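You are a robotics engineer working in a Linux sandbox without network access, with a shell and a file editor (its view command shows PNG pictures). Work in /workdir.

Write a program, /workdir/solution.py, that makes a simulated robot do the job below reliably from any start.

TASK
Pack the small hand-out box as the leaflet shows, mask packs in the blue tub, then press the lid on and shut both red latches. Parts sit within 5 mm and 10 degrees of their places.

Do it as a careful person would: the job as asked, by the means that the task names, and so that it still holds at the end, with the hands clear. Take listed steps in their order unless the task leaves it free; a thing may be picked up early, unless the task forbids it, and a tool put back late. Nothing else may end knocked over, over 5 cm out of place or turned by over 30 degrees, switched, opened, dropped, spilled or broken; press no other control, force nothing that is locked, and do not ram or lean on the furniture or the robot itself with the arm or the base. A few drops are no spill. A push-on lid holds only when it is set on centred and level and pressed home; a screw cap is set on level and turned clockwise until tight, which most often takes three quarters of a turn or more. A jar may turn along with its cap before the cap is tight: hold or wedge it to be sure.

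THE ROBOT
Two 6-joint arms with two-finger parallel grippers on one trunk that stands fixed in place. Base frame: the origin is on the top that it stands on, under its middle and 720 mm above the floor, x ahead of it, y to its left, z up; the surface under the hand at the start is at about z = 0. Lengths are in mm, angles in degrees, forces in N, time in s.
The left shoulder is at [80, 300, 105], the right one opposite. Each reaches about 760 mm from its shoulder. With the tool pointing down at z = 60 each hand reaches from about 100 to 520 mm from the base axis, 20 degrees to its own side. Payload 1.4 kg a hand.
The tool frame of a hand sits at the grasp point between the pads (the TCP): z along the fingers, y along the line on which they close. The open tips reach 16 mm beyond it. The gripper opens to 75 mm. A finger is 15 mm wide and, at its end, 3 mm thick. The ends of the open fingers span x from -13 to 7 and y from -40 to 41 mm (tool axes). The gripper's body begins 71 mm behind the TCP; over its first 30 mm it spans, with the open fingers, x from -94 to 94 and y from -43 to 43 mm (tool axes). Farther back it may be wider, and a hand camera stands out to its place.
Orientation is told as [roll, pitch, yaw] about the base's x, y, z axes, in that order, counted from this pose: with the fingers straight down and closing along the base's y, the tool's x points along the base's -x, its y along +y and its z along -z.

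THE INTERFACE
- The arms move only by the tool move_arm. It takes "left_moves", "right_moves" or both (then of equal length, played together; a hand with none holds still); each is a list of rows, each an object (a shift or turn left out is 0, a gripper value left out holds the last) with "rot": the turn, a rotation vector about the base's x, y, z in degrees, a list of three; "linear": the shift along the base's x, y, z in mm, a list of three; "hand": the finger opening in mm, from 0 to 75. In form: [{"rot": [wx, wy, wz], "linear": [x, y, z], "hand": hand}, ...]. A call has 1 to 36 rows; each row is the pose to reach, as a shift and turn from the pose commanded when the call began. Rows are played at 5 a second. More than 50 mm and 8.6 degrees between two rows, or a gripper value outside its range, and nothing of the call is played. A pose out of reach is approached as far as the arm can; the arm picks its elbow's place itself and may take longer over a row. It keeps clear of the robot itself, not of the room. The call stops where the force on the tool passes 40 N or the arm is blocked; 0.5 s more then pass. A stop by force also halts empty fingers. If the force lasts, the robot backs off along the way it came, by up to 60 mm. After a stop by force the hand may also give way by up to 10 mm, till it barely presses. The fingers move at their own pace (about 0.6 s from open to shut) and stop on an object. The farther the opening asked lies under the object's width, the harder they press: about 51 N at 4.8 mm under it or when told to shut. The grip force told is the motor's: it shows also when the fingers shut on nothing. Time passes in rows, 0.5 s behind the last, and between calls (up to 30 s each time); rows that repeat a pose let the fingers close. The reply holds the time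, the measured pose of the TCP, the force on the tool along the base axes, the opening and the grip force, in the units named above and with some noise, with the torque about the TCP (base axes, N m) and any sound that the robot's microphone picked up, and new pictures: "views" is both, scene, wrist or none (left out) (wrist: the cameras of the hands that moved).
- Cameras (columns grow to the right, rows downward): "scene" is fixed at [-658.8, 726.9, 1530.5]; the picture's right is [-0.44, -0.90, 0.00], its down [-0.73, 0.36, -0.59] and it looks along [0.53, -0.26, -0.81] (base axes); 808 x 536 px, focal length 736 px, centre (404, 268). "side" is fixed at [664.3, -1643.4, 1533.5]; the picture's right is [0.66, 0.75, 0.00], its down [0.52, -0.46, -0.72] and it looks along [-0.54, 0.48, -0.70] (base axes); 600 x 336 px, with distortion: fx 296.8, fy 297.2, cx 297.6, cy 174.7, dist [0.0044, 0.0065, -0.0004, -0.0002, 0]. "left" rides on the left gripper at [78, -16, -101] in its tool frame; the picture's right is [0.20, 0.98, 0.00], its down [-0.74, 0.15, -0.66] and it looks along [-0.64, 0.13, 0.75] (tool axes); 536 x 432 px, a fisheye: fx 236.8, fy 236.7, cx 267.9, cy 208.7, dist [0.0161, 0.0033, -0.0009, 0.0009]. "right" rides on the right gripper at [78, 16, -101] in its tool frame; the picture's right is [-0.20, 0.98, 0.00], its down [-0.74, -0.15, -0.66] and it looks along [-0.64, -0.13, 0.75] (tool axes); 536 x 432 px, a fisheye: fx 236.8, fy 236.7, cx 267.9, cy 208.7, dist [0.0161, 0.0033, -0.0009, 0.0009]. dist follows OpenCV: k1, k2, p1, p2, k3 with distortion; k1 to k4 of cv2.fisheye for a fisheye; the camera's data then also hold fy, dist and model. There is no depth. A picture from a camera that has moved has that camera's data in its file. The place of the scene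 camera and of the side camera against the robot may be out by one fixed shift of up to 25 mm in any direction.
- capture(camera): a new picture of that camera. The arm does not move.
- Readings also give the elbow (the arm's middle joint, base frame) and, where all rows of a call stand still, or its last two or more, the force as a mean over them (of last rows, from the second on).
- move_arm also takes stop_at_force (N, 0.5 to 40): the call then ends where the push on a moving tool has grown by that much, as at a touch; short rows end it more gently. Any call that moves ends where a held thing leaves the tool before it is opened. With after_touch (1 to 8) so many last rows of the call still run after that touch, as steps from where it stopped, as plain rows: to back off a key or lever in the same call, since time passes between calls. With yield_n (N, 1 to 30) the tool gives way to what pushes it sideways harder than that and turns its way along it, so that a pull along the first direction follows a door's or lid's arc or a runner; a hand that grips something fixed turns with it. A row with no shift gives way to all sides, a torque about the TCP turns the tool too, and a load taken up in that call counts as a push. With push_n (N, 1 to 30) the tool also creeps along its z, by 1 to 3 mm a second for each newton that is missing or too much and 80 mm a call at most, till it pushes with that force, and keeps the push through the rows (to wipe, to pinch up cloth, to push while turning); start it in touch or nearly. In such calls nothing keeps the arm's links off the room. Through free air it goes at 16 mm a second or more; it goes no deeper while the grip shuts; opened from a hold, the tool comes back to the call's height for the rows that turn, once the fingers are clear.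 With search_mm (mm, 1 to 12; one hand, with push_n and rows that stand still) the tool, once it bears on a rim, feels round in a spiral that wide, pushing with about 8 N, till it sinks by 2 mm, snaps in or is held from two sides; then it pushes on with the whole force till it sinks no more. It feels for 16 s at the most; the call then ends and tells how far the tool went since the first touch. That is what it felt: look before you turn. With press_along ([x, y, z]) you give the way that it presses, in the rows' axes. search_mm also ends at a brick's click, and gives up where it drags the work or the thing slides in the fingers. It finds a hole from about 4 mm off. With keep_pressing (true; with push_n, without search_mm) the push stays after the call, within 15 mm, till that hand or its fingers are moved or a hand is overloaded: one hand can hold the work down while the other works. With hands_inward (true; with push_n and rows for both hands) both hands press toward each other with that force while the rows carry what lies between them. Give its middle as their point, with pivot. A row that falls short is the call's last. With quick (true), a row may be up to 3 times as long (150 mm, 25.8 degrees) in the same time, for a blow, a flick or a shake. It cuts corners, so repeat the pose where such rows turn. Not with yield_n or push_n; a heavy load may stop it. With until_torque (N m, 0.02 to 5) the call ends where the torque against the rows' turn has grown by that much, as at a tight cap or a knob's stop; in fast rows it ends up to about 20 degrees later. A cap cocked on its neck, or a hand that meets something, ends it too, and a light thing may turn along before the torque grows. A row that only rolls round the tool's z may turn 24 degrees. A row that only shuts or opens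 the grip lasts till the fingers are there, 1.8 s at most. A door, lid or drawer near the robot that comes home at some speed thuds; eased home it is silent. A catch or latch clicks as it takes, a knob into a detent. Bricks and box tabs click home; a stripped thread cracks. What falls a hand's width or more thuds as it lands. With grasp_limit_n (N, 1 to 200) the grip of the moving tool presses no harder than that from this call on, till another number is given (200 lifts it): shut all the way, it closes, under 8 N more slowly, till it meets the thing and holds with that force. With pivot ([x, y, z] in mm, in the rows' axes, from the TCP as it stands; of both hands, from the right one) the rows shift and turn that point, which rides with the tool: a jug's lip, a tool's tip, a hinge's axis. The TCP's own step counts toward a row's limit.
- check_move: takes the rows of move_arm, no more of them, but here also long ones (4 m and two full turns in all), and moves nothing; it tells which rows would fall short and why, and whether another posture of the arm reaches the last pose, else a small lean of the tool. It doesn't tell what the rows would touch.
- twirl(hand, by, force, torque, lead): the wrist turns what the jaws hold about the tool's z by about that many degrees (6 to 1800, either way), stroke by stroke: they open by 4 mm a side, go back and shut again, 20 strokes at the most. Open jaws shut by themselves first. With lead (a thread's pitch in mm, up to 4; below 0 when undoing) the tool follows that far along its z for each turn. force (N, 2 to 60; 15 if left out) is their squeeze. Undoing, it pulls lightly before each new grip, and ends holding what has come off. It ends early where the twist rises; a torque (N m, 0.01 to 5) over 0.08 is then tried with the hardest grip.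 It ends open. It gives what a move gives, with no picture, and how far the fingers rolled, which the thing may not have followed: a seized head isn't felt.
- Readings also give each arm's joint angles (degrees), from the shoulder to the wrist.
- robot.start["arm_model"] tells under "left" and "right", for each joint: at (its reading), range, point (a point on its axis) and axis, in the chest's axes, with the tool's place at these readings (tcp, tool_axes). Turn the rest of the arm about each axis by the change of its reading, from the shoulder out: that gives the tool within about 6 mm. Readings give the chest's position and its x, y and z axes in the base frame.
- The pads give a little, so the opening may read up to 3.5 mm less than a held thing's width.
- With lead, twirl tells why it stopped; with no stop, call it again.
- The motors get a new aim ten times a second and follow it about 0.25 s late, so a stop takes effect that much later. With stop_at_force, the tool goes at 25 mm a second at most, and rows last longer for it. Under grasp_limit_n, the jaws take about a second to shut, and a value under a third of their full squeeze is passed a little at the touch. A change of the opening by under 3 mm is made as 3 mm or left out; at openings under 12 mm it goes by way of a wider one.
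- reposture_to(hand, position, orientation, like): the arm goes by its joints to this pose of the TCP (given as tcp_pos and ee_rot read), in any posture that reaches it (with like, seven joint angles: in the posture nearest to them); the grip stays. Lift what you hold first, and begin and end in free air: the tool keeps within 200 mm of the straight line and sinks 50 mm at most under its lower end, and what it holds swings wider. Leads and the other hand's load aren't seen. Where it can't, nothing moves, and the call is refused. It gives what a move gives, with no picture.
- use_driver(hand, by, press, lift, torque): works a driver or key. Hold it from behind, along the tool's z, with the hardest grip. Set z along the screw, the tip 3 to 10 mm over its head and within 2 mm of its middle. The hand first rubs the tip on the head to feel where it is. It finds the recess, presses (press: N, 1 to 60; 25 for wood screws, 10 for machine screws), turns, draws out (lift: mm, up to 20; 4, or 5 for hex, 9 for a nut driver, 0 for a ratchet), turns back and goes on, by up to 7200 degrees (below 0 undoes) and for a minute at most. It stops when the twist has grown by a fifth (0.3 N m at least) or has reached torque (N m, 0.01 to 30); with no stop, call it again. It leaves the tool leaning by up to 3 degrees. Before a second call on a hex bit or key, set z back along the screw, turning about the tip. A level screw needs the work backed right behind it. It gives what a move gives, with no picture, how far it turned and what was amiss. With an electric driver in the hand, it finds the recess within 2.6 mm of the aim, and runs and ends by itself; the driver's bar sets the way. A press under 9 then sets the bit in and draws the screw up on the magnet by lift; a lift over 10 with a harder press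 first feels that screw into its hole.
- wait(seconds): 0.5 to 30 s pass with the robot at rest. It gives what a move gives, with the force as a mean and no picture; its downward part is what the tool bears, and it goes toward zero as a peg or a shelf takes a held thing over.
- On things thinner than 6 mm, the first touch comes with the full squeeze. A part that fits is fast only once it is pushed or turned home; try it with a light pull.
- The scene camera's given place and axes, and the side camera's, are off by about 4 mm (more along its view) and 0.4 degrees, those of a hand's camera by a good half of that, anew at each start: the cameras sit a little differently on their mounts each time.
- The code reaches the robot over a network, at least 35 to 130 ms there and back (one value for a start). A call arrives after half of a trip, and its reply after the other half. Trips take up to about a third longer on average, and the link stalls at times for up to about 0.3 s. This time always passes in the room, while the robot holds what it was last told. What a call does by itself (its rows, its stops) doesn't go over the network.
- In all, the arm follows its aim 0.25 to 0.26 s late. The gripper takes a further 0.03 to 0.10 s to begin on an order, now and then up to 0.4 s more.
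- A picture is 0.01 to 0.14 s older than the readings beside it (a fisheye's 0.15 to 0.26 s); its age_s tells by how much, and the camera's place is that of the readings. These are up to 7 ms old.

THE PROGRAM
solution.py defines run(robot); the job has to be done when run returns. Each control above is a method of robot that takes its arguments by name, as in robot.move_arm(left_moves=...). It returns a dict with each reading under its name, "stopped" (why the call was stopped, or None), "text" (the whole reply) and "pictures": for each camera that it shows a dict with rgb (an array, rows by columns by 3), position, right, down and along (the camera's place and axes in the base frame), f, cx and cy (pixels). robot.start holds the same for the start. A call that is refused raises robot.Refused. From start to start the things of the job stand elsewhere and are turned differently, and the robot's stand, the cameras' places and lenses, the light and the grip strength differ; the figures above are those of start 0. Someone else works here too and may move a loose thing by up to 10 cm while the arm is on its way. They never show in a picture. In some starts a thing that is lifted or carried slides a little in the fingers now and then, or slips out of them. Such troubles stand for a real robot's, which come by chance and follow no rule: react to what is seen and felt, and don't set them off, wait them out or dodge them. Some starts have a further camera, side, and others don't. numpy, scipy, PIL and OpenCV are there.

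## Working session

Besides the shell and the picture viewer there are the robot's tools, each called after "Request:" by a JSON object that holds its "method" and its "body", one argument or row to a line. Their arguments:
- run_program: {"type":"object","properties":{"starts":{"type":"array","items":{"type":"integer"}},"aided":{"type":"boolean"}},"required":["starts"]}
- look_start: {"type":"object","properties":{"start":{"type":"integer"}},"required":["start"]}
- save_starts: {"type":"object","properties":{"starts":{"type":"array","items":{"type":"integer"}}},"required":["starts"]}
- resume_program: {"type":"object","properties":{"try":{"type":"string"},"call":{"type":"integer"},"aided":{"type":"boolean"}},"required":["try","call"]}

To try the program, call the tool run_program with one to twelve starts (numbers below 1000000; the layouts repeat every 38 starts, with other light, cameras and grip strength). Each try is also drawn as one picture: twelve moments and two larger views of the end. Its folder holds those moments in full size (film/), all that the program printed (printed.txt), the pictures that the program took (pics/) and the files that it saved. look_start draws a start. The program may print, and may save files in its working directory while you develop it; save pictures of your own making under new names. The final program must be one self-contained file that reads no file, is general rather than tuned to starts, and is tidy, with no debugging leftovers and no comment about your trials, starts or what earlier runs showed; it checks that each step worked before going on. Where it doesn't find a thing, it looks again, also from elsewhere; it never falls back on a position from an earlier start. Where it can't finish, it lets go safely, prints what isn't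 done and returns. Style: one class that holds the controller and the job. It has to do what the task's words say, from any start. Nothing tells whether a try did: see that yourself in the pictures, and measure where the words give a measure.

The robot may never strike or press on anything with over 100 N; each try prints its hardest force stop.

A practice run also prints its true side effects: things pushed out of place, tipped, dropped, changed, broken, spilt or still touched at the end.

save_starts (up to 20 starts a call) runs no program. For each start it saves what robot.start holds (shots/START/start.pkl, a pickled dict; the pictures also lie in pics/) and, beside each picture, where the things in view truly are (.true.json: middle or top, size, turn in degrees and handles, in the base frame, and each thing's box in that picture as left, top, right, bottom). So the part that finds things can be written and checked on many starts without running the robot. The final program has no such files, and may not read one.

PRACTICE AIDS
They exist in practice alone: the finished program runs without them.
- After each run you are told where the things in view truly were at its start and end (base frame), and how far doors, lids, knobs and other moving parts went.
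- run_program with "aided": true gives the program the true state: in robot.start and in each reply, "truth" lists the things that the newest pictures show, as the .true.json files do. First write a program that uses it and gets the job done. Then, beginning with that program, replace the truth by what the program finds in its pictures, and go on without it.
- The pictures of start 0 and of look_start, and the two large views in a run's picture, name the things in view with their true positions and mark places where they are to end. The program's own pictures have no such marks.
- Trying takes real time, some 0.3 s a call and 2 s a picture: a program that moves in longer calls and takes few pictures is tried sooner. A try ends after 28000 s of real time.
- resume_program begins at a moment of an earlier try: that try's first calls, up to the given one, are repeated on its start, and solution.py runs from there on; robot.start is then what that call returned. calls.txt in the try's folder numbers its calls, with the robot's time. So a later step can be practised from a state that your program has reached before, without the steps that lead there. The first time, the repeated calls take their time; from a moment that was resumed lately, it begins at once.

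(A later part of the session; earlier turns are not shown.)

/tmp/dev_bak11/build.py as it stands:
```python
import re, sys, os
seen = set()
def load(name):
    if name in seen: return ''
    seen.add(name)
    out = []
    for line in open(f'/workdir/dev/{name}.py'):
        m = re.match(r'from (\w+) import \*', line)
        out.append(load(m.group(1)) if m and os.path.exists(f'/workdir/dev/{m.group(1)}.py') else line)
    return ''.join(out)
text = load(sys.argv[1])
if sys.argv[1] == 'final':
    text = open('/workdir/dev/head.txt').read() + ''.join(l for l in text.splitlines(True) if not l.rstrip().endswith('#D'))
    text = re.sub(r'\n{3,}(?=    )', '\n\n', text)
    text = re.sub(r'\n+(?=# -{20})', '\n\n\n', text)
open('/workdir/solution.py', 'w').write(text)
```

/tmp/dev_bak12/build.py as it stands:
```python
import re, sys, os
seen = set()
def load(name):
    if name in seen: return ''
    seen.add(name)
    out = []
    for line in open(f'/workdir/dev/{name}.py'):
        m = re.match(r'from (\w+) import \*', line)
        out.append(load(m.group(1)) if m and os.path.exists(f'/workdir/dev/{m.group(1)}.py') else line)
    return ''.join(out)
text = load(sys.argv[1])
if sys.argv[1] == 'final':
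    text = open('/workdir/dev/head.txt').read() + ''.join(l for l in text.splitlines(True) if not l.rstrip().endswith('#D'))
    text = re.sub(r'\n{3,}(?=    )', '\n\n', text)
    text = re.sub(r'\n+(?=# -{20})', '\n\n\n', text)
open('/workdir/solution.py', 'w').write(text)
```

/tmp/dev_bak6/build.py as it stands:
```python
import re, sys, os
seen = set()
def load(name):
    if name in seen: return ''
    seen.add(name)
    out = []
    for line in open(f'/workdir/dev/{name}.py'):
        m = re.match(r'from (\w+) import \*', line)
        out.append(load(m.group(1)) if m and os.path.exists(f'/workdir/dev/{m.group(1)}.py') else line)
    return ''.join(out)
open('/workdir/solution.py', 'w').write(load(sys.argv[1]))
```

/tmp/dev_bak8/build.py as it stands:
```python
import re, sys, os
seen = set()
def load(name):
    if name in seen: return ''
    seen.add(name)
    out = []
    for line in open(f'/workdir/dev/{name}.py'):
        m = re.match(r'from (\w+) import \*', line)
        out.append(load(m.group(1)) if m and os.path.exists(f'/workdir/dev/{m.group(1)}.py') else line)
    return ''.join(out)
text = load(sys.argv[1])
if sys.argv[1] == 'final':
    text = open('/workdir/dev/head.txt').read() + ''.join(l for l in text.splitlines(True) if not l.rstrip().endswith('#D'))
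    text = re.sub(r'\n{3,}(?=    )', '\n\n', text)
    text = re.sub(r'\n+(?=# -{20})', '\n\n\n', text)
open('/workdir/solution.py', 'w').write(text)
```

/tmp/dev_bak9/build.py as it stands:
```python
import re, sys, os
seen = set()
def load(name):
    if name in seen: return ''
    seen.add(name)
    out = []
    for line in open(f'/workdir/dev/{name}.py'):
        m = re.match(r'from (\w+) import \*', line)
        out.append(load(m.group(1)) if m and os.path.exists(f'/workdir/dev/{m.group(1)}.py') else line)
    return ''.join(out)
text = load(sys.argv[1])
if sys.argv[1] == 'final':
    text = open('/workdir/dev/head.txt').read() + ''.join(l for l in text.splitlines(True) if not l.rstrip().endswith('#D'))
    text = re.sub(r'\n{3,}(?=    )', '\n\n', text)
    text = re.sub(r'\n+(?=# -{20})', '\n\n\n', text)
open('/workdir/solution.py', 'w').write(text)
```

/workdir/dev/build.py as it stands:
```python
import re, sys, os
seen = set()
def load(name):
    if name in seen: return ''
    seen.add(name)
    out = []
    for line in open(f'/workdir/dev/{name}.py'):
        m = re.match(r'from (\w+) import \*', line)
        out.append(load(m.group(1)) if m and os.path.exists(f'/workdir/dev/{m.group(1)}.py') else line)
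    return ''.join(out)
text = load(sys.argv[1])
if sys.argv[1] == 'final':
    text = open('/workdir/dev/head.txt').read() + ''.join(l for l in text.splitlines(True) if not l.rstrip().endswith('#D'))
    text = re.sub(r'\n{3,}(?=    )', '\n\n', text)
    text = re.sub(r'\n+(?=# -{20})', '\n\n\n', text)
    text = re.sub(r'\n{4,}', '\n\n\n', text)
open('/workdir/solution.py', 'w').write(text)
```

```bash
cd /workdir/dev; python3 - <<'E'
import cv2, numpy as np
ims=[]
for n in (31,33,44,45,52,54,63,66,72):
    im=cv2.imread(f'/workdir/runs/055_start178/pics/{n:03d}_left.png'); cv2.putText(im,str(n),(4,18),0,0.6,(0,255,255),2); ims.append(im)
cv2.imwrite('/workdir/dev/v/a.png',np.vstack([np.hstack(ims[i:i+3]) for i in (0,3,6)]))
E
echo '{"minutes":20,"stop":"wipes"}' > conf.json; python3 build.py devrun
```

```text
(no output)
```

View /workdir/dev/v/a.png

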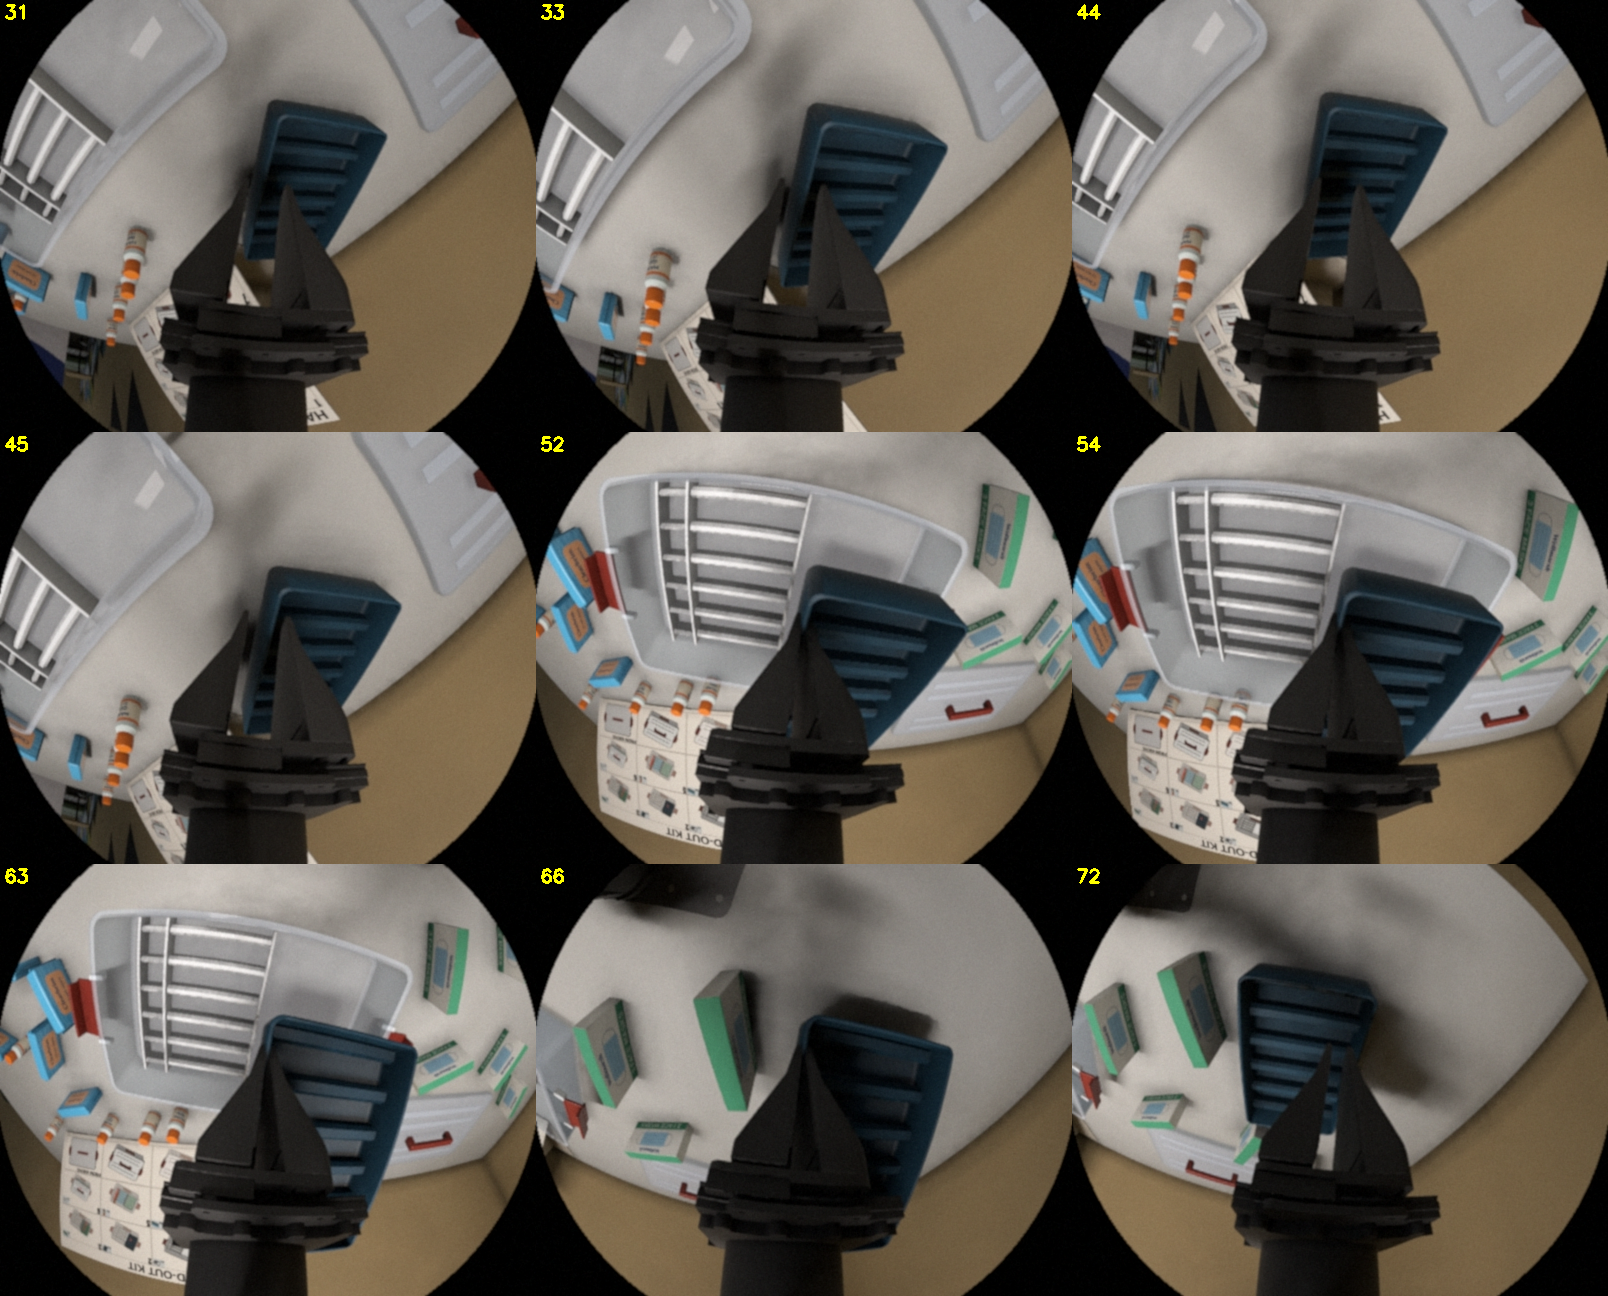

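View /workdir/runs/055_start184/film.png

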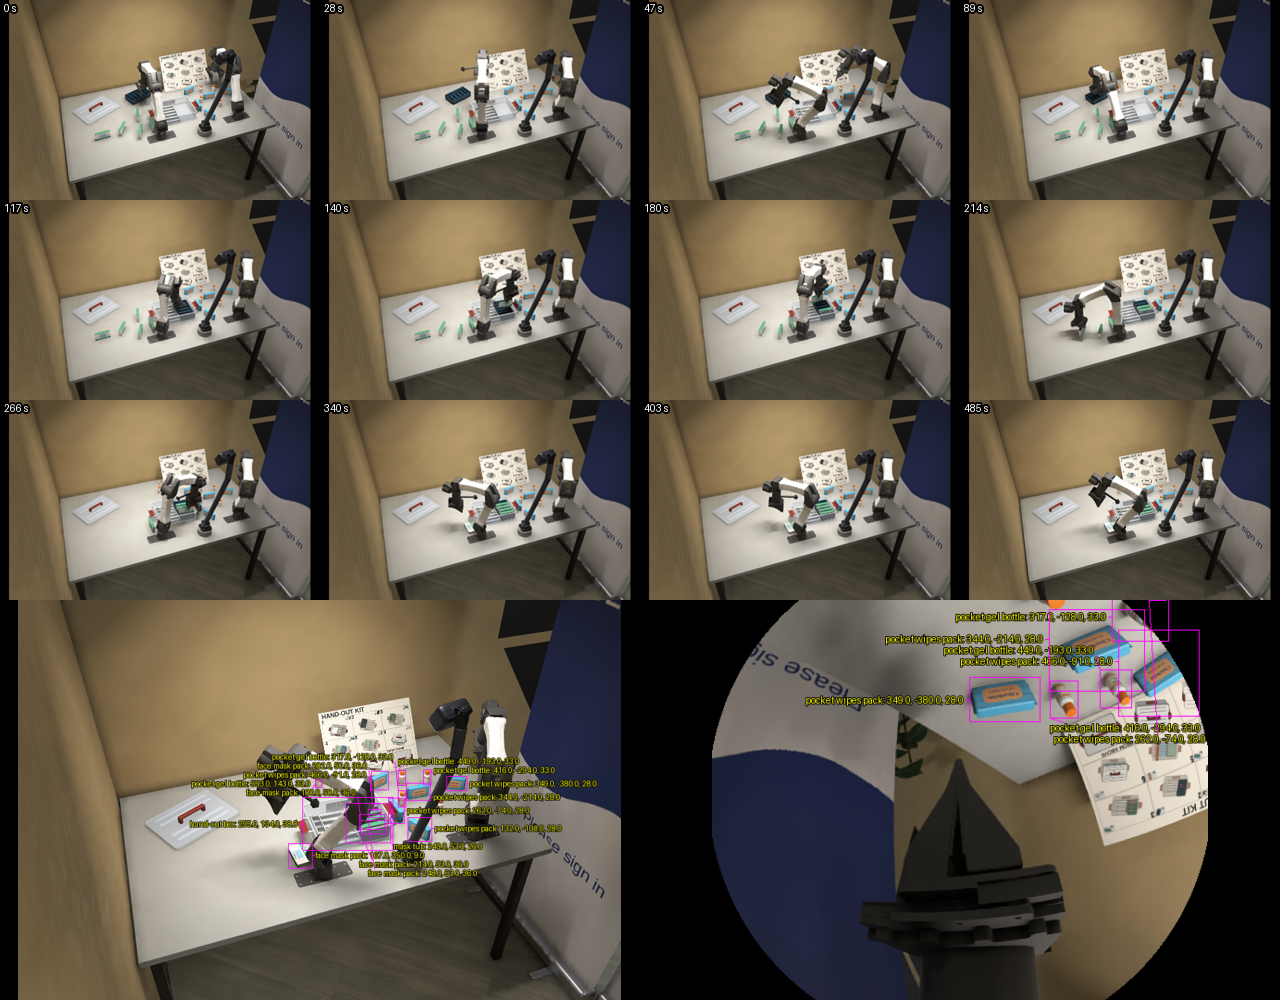

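Request:
{"method": "run_program", "body": {
  "starts": [178,184],
  "aided": true
}}

```text
start 178: the program ran to its end; ended at 360 s after 115 calls; force stops 0; side effects: none; picture: runs/056_start178/film.png
truly, at the start (base frame, mm): hand-out box middle [310.0, 71.0, 38.0], turned -103.0 degrees; mask tub middle [566.0, 160.0, 22.0], turned 32.0 degrees; face mask pack middle [382.0, 356.0, 28.0], turned 119.0 degrees; pocket wipes pack middle [196.0, -269.0, 28.0], turned 88.0 degrees; pocket gel bottle middle [322.0, -336.0, 33.0], turned 36.0 degrees; face mask pack middle [237.0, 310.0, 28.0], turned -172.0 degrees; pocket wipes pack middle [250.0, -177.0, 28.0], turned -168.0 degrees; pocket gel bottle middle [488.0, -49.0, 33.0], turned -29.0 degrees; face mask pack middle [176.0, 434.0, 28.0], turned 23.0 degrees; pocket wipes pack middle [331.0, -255.0, 28.0], turned -18.0 degrees; pocket gel bottle middle [539.0, -407.0, 33.0], turned 101.0 degrees; face mask pack middle [463.0, 638.0, 28.0], turned -164.0 degrees; pocket wipes pack middle [450.0, -249.0, 28.0], turned -81.0 degrees; pocket gel bottle middle [500.0, -106.0, 33.0], turned 66.0 degrees; face mask pack middle [369.0, 517.0, 28.0], turned -14.0 degrees; pocket wipes pack middle [298.0, -426.0, 28.0], turned 58.0 degrees
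truly, at the end (base frame, mm): hand-out box middle [311.0, 73.0, 38.0], turned -103.0 degrees; mask tub middle [329.0, 153.0, 26.0], turned 78.0 degrees; face mask pack middle [262.0, 169.0, 36.0], turned 78.0 degrees; pocket wipes pack middle [196.0, -269.0, 28.0], turned 88.0 degrees; pocket gel bottle middle [322.0, -336.0, 33.0], turned 36.0 degrees; face mask pack middle [328.0, 151.0, 36.0], turned 78.0 degrees; pocket wipes pack middle [250.0, -177.0, 28.0], turned -168.0 degrees; pocket gel bottle middle [488.0, -49.0, 33.0], turned -29.0 degrees; face mask pack middle [295.0, 160.0, 36.0], turned -102.0 degrees; pocket wipes pack middle [331.0, -255.0, 28.0], turned -18.0 degrees; pocket gel bottle middle [539.0, -407.0, 33.0], turned 101.0 degrees; face mask pack middle [395.0, 138.0, 36.0], turned -103.0 degrees; pocket wipes pack middle [450.0, -249.0, 28.0], turned -81.0 degrees; pocket gel bottle middle [500.0, -106.0, 33.0], turned 66.0 degrees; face mask pack middle [361.0, 145.0, 36.0], turned -102.0 degrees; pocket wipes pack middle [298.0, -426.0, 28.0], turned 58.0 degrees
Setback: a mask would not go in
stop

start 184: the program ran to its end; ended at 312 s after 97 calls; force stops 0; side effects: none; picture: runs/056_start184/film.png
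truly, at the start (base frame, mm): hand-out box middle [255.0, 134.0, 38.0], turned 87.0 degrees; mask tub middle [549.0, 328.0, 22.0], turned 21.0 degrees; face mask pack middle [164.0, 336.0, 28.0], turned 0.0 degrees; pocket wipes pack middle [466.0, -91.0, 28.0], turned -74.0 degrees; pocket gel bottle middle [416.0, -294.0, 33.0], turned -131.0 degrees; face mask pack middle [133.0, 431.0, 28.0], turned 153.0 degrees; pocket wipes pack middle [262.0, -74.0, 28.0], turned 3.0 degrees; pocket gel bottle middle [553.0, 143.0, 33.0], turned -27.0 degrees; face mask pack middle [204.0, 542.0, 28.0], turned -35.0 degrees; pocket wipes pack middle [132.0, -108.0, 28.0], turned 25.0 degrees; pocket gel bottle middle [449.0, -193.0, 33.0], turned -29.0 degrees; face mask pack middle [306.0, 400.0, 28.0], turned -14.0 degrees; pocket wipes pack middle [349.0, -380.0, 28.0], turned 61.0 degrees; pocket gel bottle middle [317.0, -128.0, 33.0], turned -89.0 degrees; face mask pack middle [186.0, 685.0, 28.0], turned -88.0 degrees; pocket wipes pack middle [344.0, -214.0, 28.0], turned 87.0 degrees
truly, at the end (base frame, mm): hand-out box middle [333.0, 149.0, 38.0], turned 86.0 degrees; mask tub middle [325.0, 69.0, 26.0], turned -94.0 degrees; face mask pack middle [393.0, 63.0, 36.0], turned 85.0 degrees; pocket wipes pack middle [466.0, -91.0, 28.0], turned -74.0 degrees; pocket gel bottle middle [416.0, -294.0, 33.0], turned -131.0 degrees; face mask pack middle [358.0, 67.0, 36.0], turned 86.0 degrees; pocket wipes pack middle [262.0, -74.0, 28.0], turned 3.0 degrees; pocket gel bottle middle [553.0, 143.0, 33.0], turned -27.0 degrees; face mask pack middle [257.0, 73.0, 36.0], turned 86.0 degrees; pocket wipes pack middle [132.0, -108.0, 28.0], turned 25.0 degrees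; pocket gel bottle middle [449.0, -193.0, 33.0], turned -29.0 degrees; face mask pack middle [291.0, 70.0, 36.0], turned -94.0 degrees; pocket wipes pack middle [349.0, -380.0, 28.0], turned 61.0 degrees; pocket gel bottle middle [317.0, -128.0, 33.0], turned -89.0 degrees; face mask pack middle [324.0, 69.0, 36.0], turned 86.0 degrees; pocket wipes pack middle [344.0, -214.0, 28.0], turned 87.0 degrees
stop
```

```bash
cd /workdir; grep -v TEXT runs/056_start178/notes.txt | cut -c1-210 | head -130; cat runs/055_start178/pics/052_left.json
```

```text
19 66 survey 860 ('box', [313.0, 71.0], -103) ('tub', [570.0, 159.0], 32) ('lid', [591.0, 447.0], 89) ('mask', [386.0, 357.0], 119) ('mask', [179.0, 435.0], 23) ('mask', [241.0, 310.0], 8) ('mask', [373.0, 519.
19 66 ==== tub left 5.1 lean 12 at [ 54. -18.  37.] [570.1 159.2] -> [-79.  -0.   4.] 
21 86 look [-0.  -0.  -0.1 -0.  -0.1 -0.1] bo0.68/162 
22 89 look [ 0.1  0.1 -0.1 -0.   0.   0. ] bo0.63/147 tu0.92/133 
22 89    over [ 2.5  1.  -5.3  0.1  0.1 -0.1]
23 91    line [ 0.3  0.3  0.6  0.1  0.1 -0.2]
24 93    at [-0.5 -0.8  1.   0.1 -0.   0.2]
25 95 grip 2.5 26.5
25 95    slant 0 0
26 101 look [ 0.  -0.1  0.1  0.   0.   0. ] bo0.88/317 tu*0.94/155 li0.63/170 
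      ERR tub [0.4 0.2 2.9] -0.6 tilt 1 2 box [ 2.9 -0.  -0.3] eye [ 0.4 -0.6  0.7]
26 101    in hand [ 1.9 -1.3  2.6  1.2 -0.3 -0.1] 2.5 
27 105 look [ 0.   0.   0.1 -0.  -0.   0. ] bo0.89/348 tu*0.89/155 li0.67/168 
      ERR tub [0.7 0.7 2.5] -0.5 tilt 1 1 box [ 3.  -0.1 -0.3] eye [ 0.4 -0.6  0.7]
27 105    in hand [ 0.1 -0.5 -0.3  0.5  0.1  0.1] 2.5 
27 105    over [-0.4  0.  62.5 -0.7  0.3 -0.2]
28 109    line [ 0.5 -0.8 -1.2 -0.  -0.2 -0. ]
29 111    down 34.0 [ 0.4  0.1 36.1 -0.  -0.2  0.1]
30 114 stop stopped in row 12 (left hand): the force on the tool changed by as much as was asked; [0.3 1.6 6.4 0.1 0.1 0.3] [-1.9, 0.6, 1.8]
30 114    down -4 [-0.1  1.7  2.6  0.1  0.   0.3]
32 118 look [ 0.1 -0.2  0.1  0.   0.   0. ] bo0.89/310 li0.73/180 
32 118 rests [-0.2  1.4  1.8] 0.8 True
32 118    seen ([83], 0.95, 145)
32 118 ==== mask left 1.4 lean 0 at [ 0.  0. 47.] [180.1 435.5] -> [ -0. -34.   3.] 
33 123 look [ 0.1  0.   0.1 -0.   0.1  0. ] tu0.46/27 li0.48/34 
34 126 look [-0.   0.1  0.  -0.  -0.  -0. ] li0.33/30 
34 126    over [-0.4  1.2 -0.1  0.3 -0.1  0.1]
35 128    line [-0.3  0.2  0.6 -0.2 -0.1 -0.1]
36 131    at [-0.2  0.2  0.5 -0.2 -0.1 -0.2]
37 133 grip 17.2 18.8
37 133    slant 0 0
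38 139 look [ 0.   0.1 -0.1 -0.1 -0.   0. ] bo0.88/180 tu0.94/125 ma*1.00/26 
      ERR mask [-0.1  0.  -0. ] -0.7 tilt 0 1 box [ 3.3 -0.4 -0.2] eye [-0.6 -0.1  0.8]
38 139    in hand [ 0.4  0.  -1.6 -0.   0.6  0. ] 17.0 
39 142 look [-0. -0. -0. -0.  0.  0.] bo0.83/201 tu0.96/140 ma*1.00/27 
      ERR mask [-0.3  0.1 -0.1] -0.0 tilt 0 1 box [ 3.2 -0.2 -0.2] eye [-0.6 -0.1  0.8]
39 142    in hand [ 0.6 -0.   0.  -0.   0.5 -0.1] 17.0 
39 142    over [ 0.2 -0.8 54.2  0.3  0.1 -0.1]
40 145    line [ 0.5  0.3 -0.5  0.3  0.1 -0.1]
41 147    down 30.0 [-0.1  0.6 30.5  0.  -0.1  0. ]
42 150 stop stopped in row 13 (left hand): the force on the tool changed by as much as was asked; [ 0.7  0.2  3.6  0.  -0.1  0. ] [0.3, -0.6, 3.2]
42 150    down -4 [ 0.7  0.2 -0.4  0.  -0.1  0. ]
44 154 look [ 0.1 -0.1 -0.1  0.   0.  -0. ] bo0.84/208 tu0.81/105 
44 154 rests [ 0.1 -1.   0. ] 0.9 True
44 154    seen ([20, -42, -43], 0.68, 66)
44 154 ==== mask left 1.7 lean 0 at [ 0.  0. 47.] [241.2 310.5] -> [-0.  0.  3.] 
45 161 look [-0.3  0.1 -0.1 -0.1 -0.1  0.1] bo0.80/139 
46 164 look [-0.2  0.2 -0.1 -0.1 -0.1  0. ] bo0.73/123 
46 164    over [ 1.1 -0.4  1.9 -0.4 -0.4 -0.2]
47 166    line [ 0.  -1.1 -1.3 -0.2 -0.2  0. ]
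48 169    at [ 0.4  0.5  0.9 -0.2 -0.1  0.2]
49 170 grip 17.2 17.6
49 170    slant 0 0
50 176 look [-0.1  0.   0.  -0.  -0.  -0. ] bo0.90/189 tu0.83/123 ma*0.97/27 
      ERR mask [-0.8 -0.4  1.1] -0.7 tilt 1 1 box [ 3.2  0.2 -0.5] eye [-0.5 -0.1  0.8]
50 176    in hand [ 0.6  0.1 -0.6  0.   0.8  0.1] 17.2 
51 180 look [-0.1  0.  -0.  -0.  -0.  -0. ] bo0.87/189 tu0.86/139 ma*1.00/27 
      ERR mask [-0.7 -0.2  1.4] -0.2 tilt 1 0 box [ 3.1  0.4 -0.4] eye [-0.5 -0.1  0.8]
51 180    in hand [ 0.5 -0.  -0.2 -0.   0.5  0. ] 17.2 
51 180    over [ 1.9  0.2 54.5  0.8 -0.3 -0. ]
52 182    line [-0.3 -0.  -0.5  0.   0.1  0. ]
53 184    down 30.0 [-0.5 -0.  30.6 -0.2 -0.1 -0.1]
54 187 stop stopped in row 12 (left hand): the force on the tool changed by as much as was asked; [ 0.3  0.3  5.7 -0.4 -0.5 -0.2] [-3.0, 2.4, -1.7]
54 187    down -4 [ 0.6 -0.   1.6 -0.4 -0.5 -0.2]
56 191 look [ 0.  -0.1  0.   0.  -0.  -0. ] bo0.84/186 tu0.86/110 
56 191 rests [-0.3 -1.9  0.2] 1.1 True
56 191    seen ([18, -38, -37], 0.69, 53)
56 191 ==== mask left 1.8 lean 0 at [ 0.  0. 47.] [373.1 518.3] -> [ 0. 34.  3.] 
57 197 look [ 0.  -0.   0.1  0.   0.  -0. ] bo0.58/34 
58 200 look [ 0.1 -0.   0.  -0.   0.  -0. ] bo0.50/22 
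58 200    over [-0.8  1.3  0.5  0.1 -0.1  0.6]
59 202    line [ 0.2 -0.5 -0.3  0.1 -0.2  0.3]
60 204    at [-0.   0.3  1.2 -0.  -0.1  0.4]
61 206 grip 17.2 18.0
61 206    slant 0 0
62 212 look [ 0.   0.1  0.  -0.1  0.   0. ] bo0.89/198 tu0.88/115 ma*1.00/28 
      ERR mask [-1.2  0.1  0.3] -0.4 tilt 1 0 box [ 2.5 -0.5 -0.5] eye [-0.6 -0.1  0.8]
62 212    in hand [ 0.7  0.1 -0.5  0.   0.8  0.1] 17.2 
63 215 look [-0.1  0.1  0.  -0.1 -0.  -0. ] bo0.92/202 tu0.92/121 ma*1.00/28 
      ERR mask [-1.8  0.5 -0.7] -0.5 tilt 1 0 box [ 2.4 -0.5 -0.5] eye [-0.6 -0.1  0.8]
63 215    in hand [ 0.5  0.  -0.2 -0.   0.4 -0. ] 17.2 
63 215    over [ 1.5  0.4 54.3  0.5 -0.2 -0.3]
64 217    line [ 0.7 -0.7  0.2  0.1 -0.1 -0.3]
65 219    down 30.0 [ 0.7  0.2 30.9 -0.2 -0.3 -0. ]
66 223 stop stopped in row 13 (left hand): the force on the tool changed by as much as was asked; [-0.8  0.7  3.1 -0.2 -0.3 -0. ] [-0.8, -0.3, 3.5]
66 223    down -4 [-0.5  0.6 -0.9 -0.2 -0.3 -0. ]
68 226 look [ 0.1 -0.1 -0.1 -0.   0.   0. ] bo0.86/208 tu0.94/103 
68 226 rests [-1.  -1.4  0.3] 1.2 True
68 226    seen ([27, -42, -41], 0.86, 53)
68 226 ==== mask left 1.9 lean 0 at [ 0.  0. 47.] [386.4 356.6] -> [  0. -68.   3.] 
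69 231 look [ 0.2  0.1  0.   0.   0.1 -0. ] bo0.92/127 li0.82/295 
70 234 look [ 0.  0. -0. -0.  0. -0.] bo0.91/110 li0.78/298 
70 234    over [-0.1  0.  -1.2 -0.   0.1  0.1]
71 236    line [ 0.2  0.5  1.4 -0.  -0.1  0.1]
72 238    at [ 0.4  0.2  0.3  0.  -0.3  0.1]
73 240 grip 17.0 18.0
73 240    slant 0 0
74 244 look [-0.   0.1  0.  -0.  -0.  -0. ] bo0.85/167 ma*0.86/26 
      ERR mask [-1.1  0.1  1.3] -0.0 tilt 1 1 box [ 3.4  0.1 -0.2] eye [-0.5 -0.1  0.8]
74 244    in hand [ 0.2  0.  -0.4  0.   0.5 -0. ] 17.0 
75 248 look [ 0.  -0.2 -0.1  0.1 -0.   0. ] bo0.78/171 ma*0.99/27 
      ERR mask [-0.   1.   0.5] 0.1 tilt 1 0 box [ 3.6  0.2 -0.3] eye [-0.6 -0.1  0.8]
75 248    in hand [0.1 0.  0.5 0.  0.1 0.1] 17.0 
75 248    over [ 0.4 -0.9 54.5  0.4 -0.4  0.1]
76 250    line [ 0.6  0.7  0.   0.3 -0.3  0.6]
77 252    down 30.0 [-0.7 -0.7 30.3 -0.1 -0.  -0.1]
78 256 stop stopped in row 13 (left hand): the force on the tool changed by as much as was asked; [-0.4  1.2  3.7  0.1  0.   0. ] [0.4, 0.7, 2.3]
78 256    down -4 [-0.5  1.2 -0.2  0.1  0.1  0. ]
80 259 look [ 0.1 -0.1 -0.1  0.  -0.   0. ] bo0.86/171 
80 259 rests [-0.   0.8  0.3] 1.3 True
80 259    seen ([26, -44, -44], 0.8, 60)
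80 259 ==== mask left 2.8 lean 0 at [ 0.  0. 47.] [469.5 640.6] -> [ 0. 68.  3.] 
81 266 look [ 0.1  0.1 -0.  -0.1  0.  -0. ] li0.81/250 
82 268 look [ 0.1  0.   0.1 -0.   0.1  0. ] li0.65/240 
82 268    over [ 0.1  1.6 -4.3 -0.1  0.3  0.6]
83 270    line [-0.7  0.1  0.6  0.1  0.2  0.6]
84 273    at [-0.4 -0.9  1.3  0.1 -0.4  0.1]
85 275 grip 17.0 18.5
85 275    slant 0 0
86 281 look [-0.1 -0.1 -0.   0.  -0.   0. ] bo0.94/212 ma*1.00/26 
      ERR mask [ 2.4  0.1 -1.1] -0.4 tilt 1 1 box [ 4.   0.9 -0.1] eye [-0.8 -0.1  0.5]
86 281    in hand [ 0.  -0.   1.6  0.  -0.  -0.1] 17.0 
87 284 look [-0.  -0.1  0.1  0.  -0.  -0. ] bo0.90/221 ma*1.00/26 
      ERR mask [ 2.5 -0.1 -1.2] -0.6 tilt 1 0 box [ 3.9  1.1 -0.2] eye [-0.8 -0.1  0.5]
87 284    in hand [ 0.2  0.   0.4  0.1  0.4 -0. ] 17.0 
87 284    over [-0.9 -3.2 56.7  0.2 -0.3 -0.6]
88 287    line [ 0.3  1.2 -0.6  0.1 -0.2  0.1]
89 288    line [ 0.1  0.3 -0.1  0.1 -0.3  0.1]
90 291    down 30.0 [-1.  -1.5 34.2 -0.7  0.3  0. ]
91 293 stop stopped in row 10 (left hand): the force on the tool changed by as much as was asked; [-2.6 -7.2 16.4 -2.6  0.3 -0.3] [-1.5, 0.3, 1.1]
{"position": [195.1, 103.3, 230.2], "right": [0.0204, 0.998, -0.059], "down": [0.7187, 0.0264, 0.6949], "along": [0.6951, -0.0565, -0.7167], "f": 236.8, "cx": 267.9, "cy": 208.7, "fy": 236.7, "dist": [0.0161, 0.0033, -0.0009, 0.0009], "model": "fisheye", "age_s": 0.235}
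```

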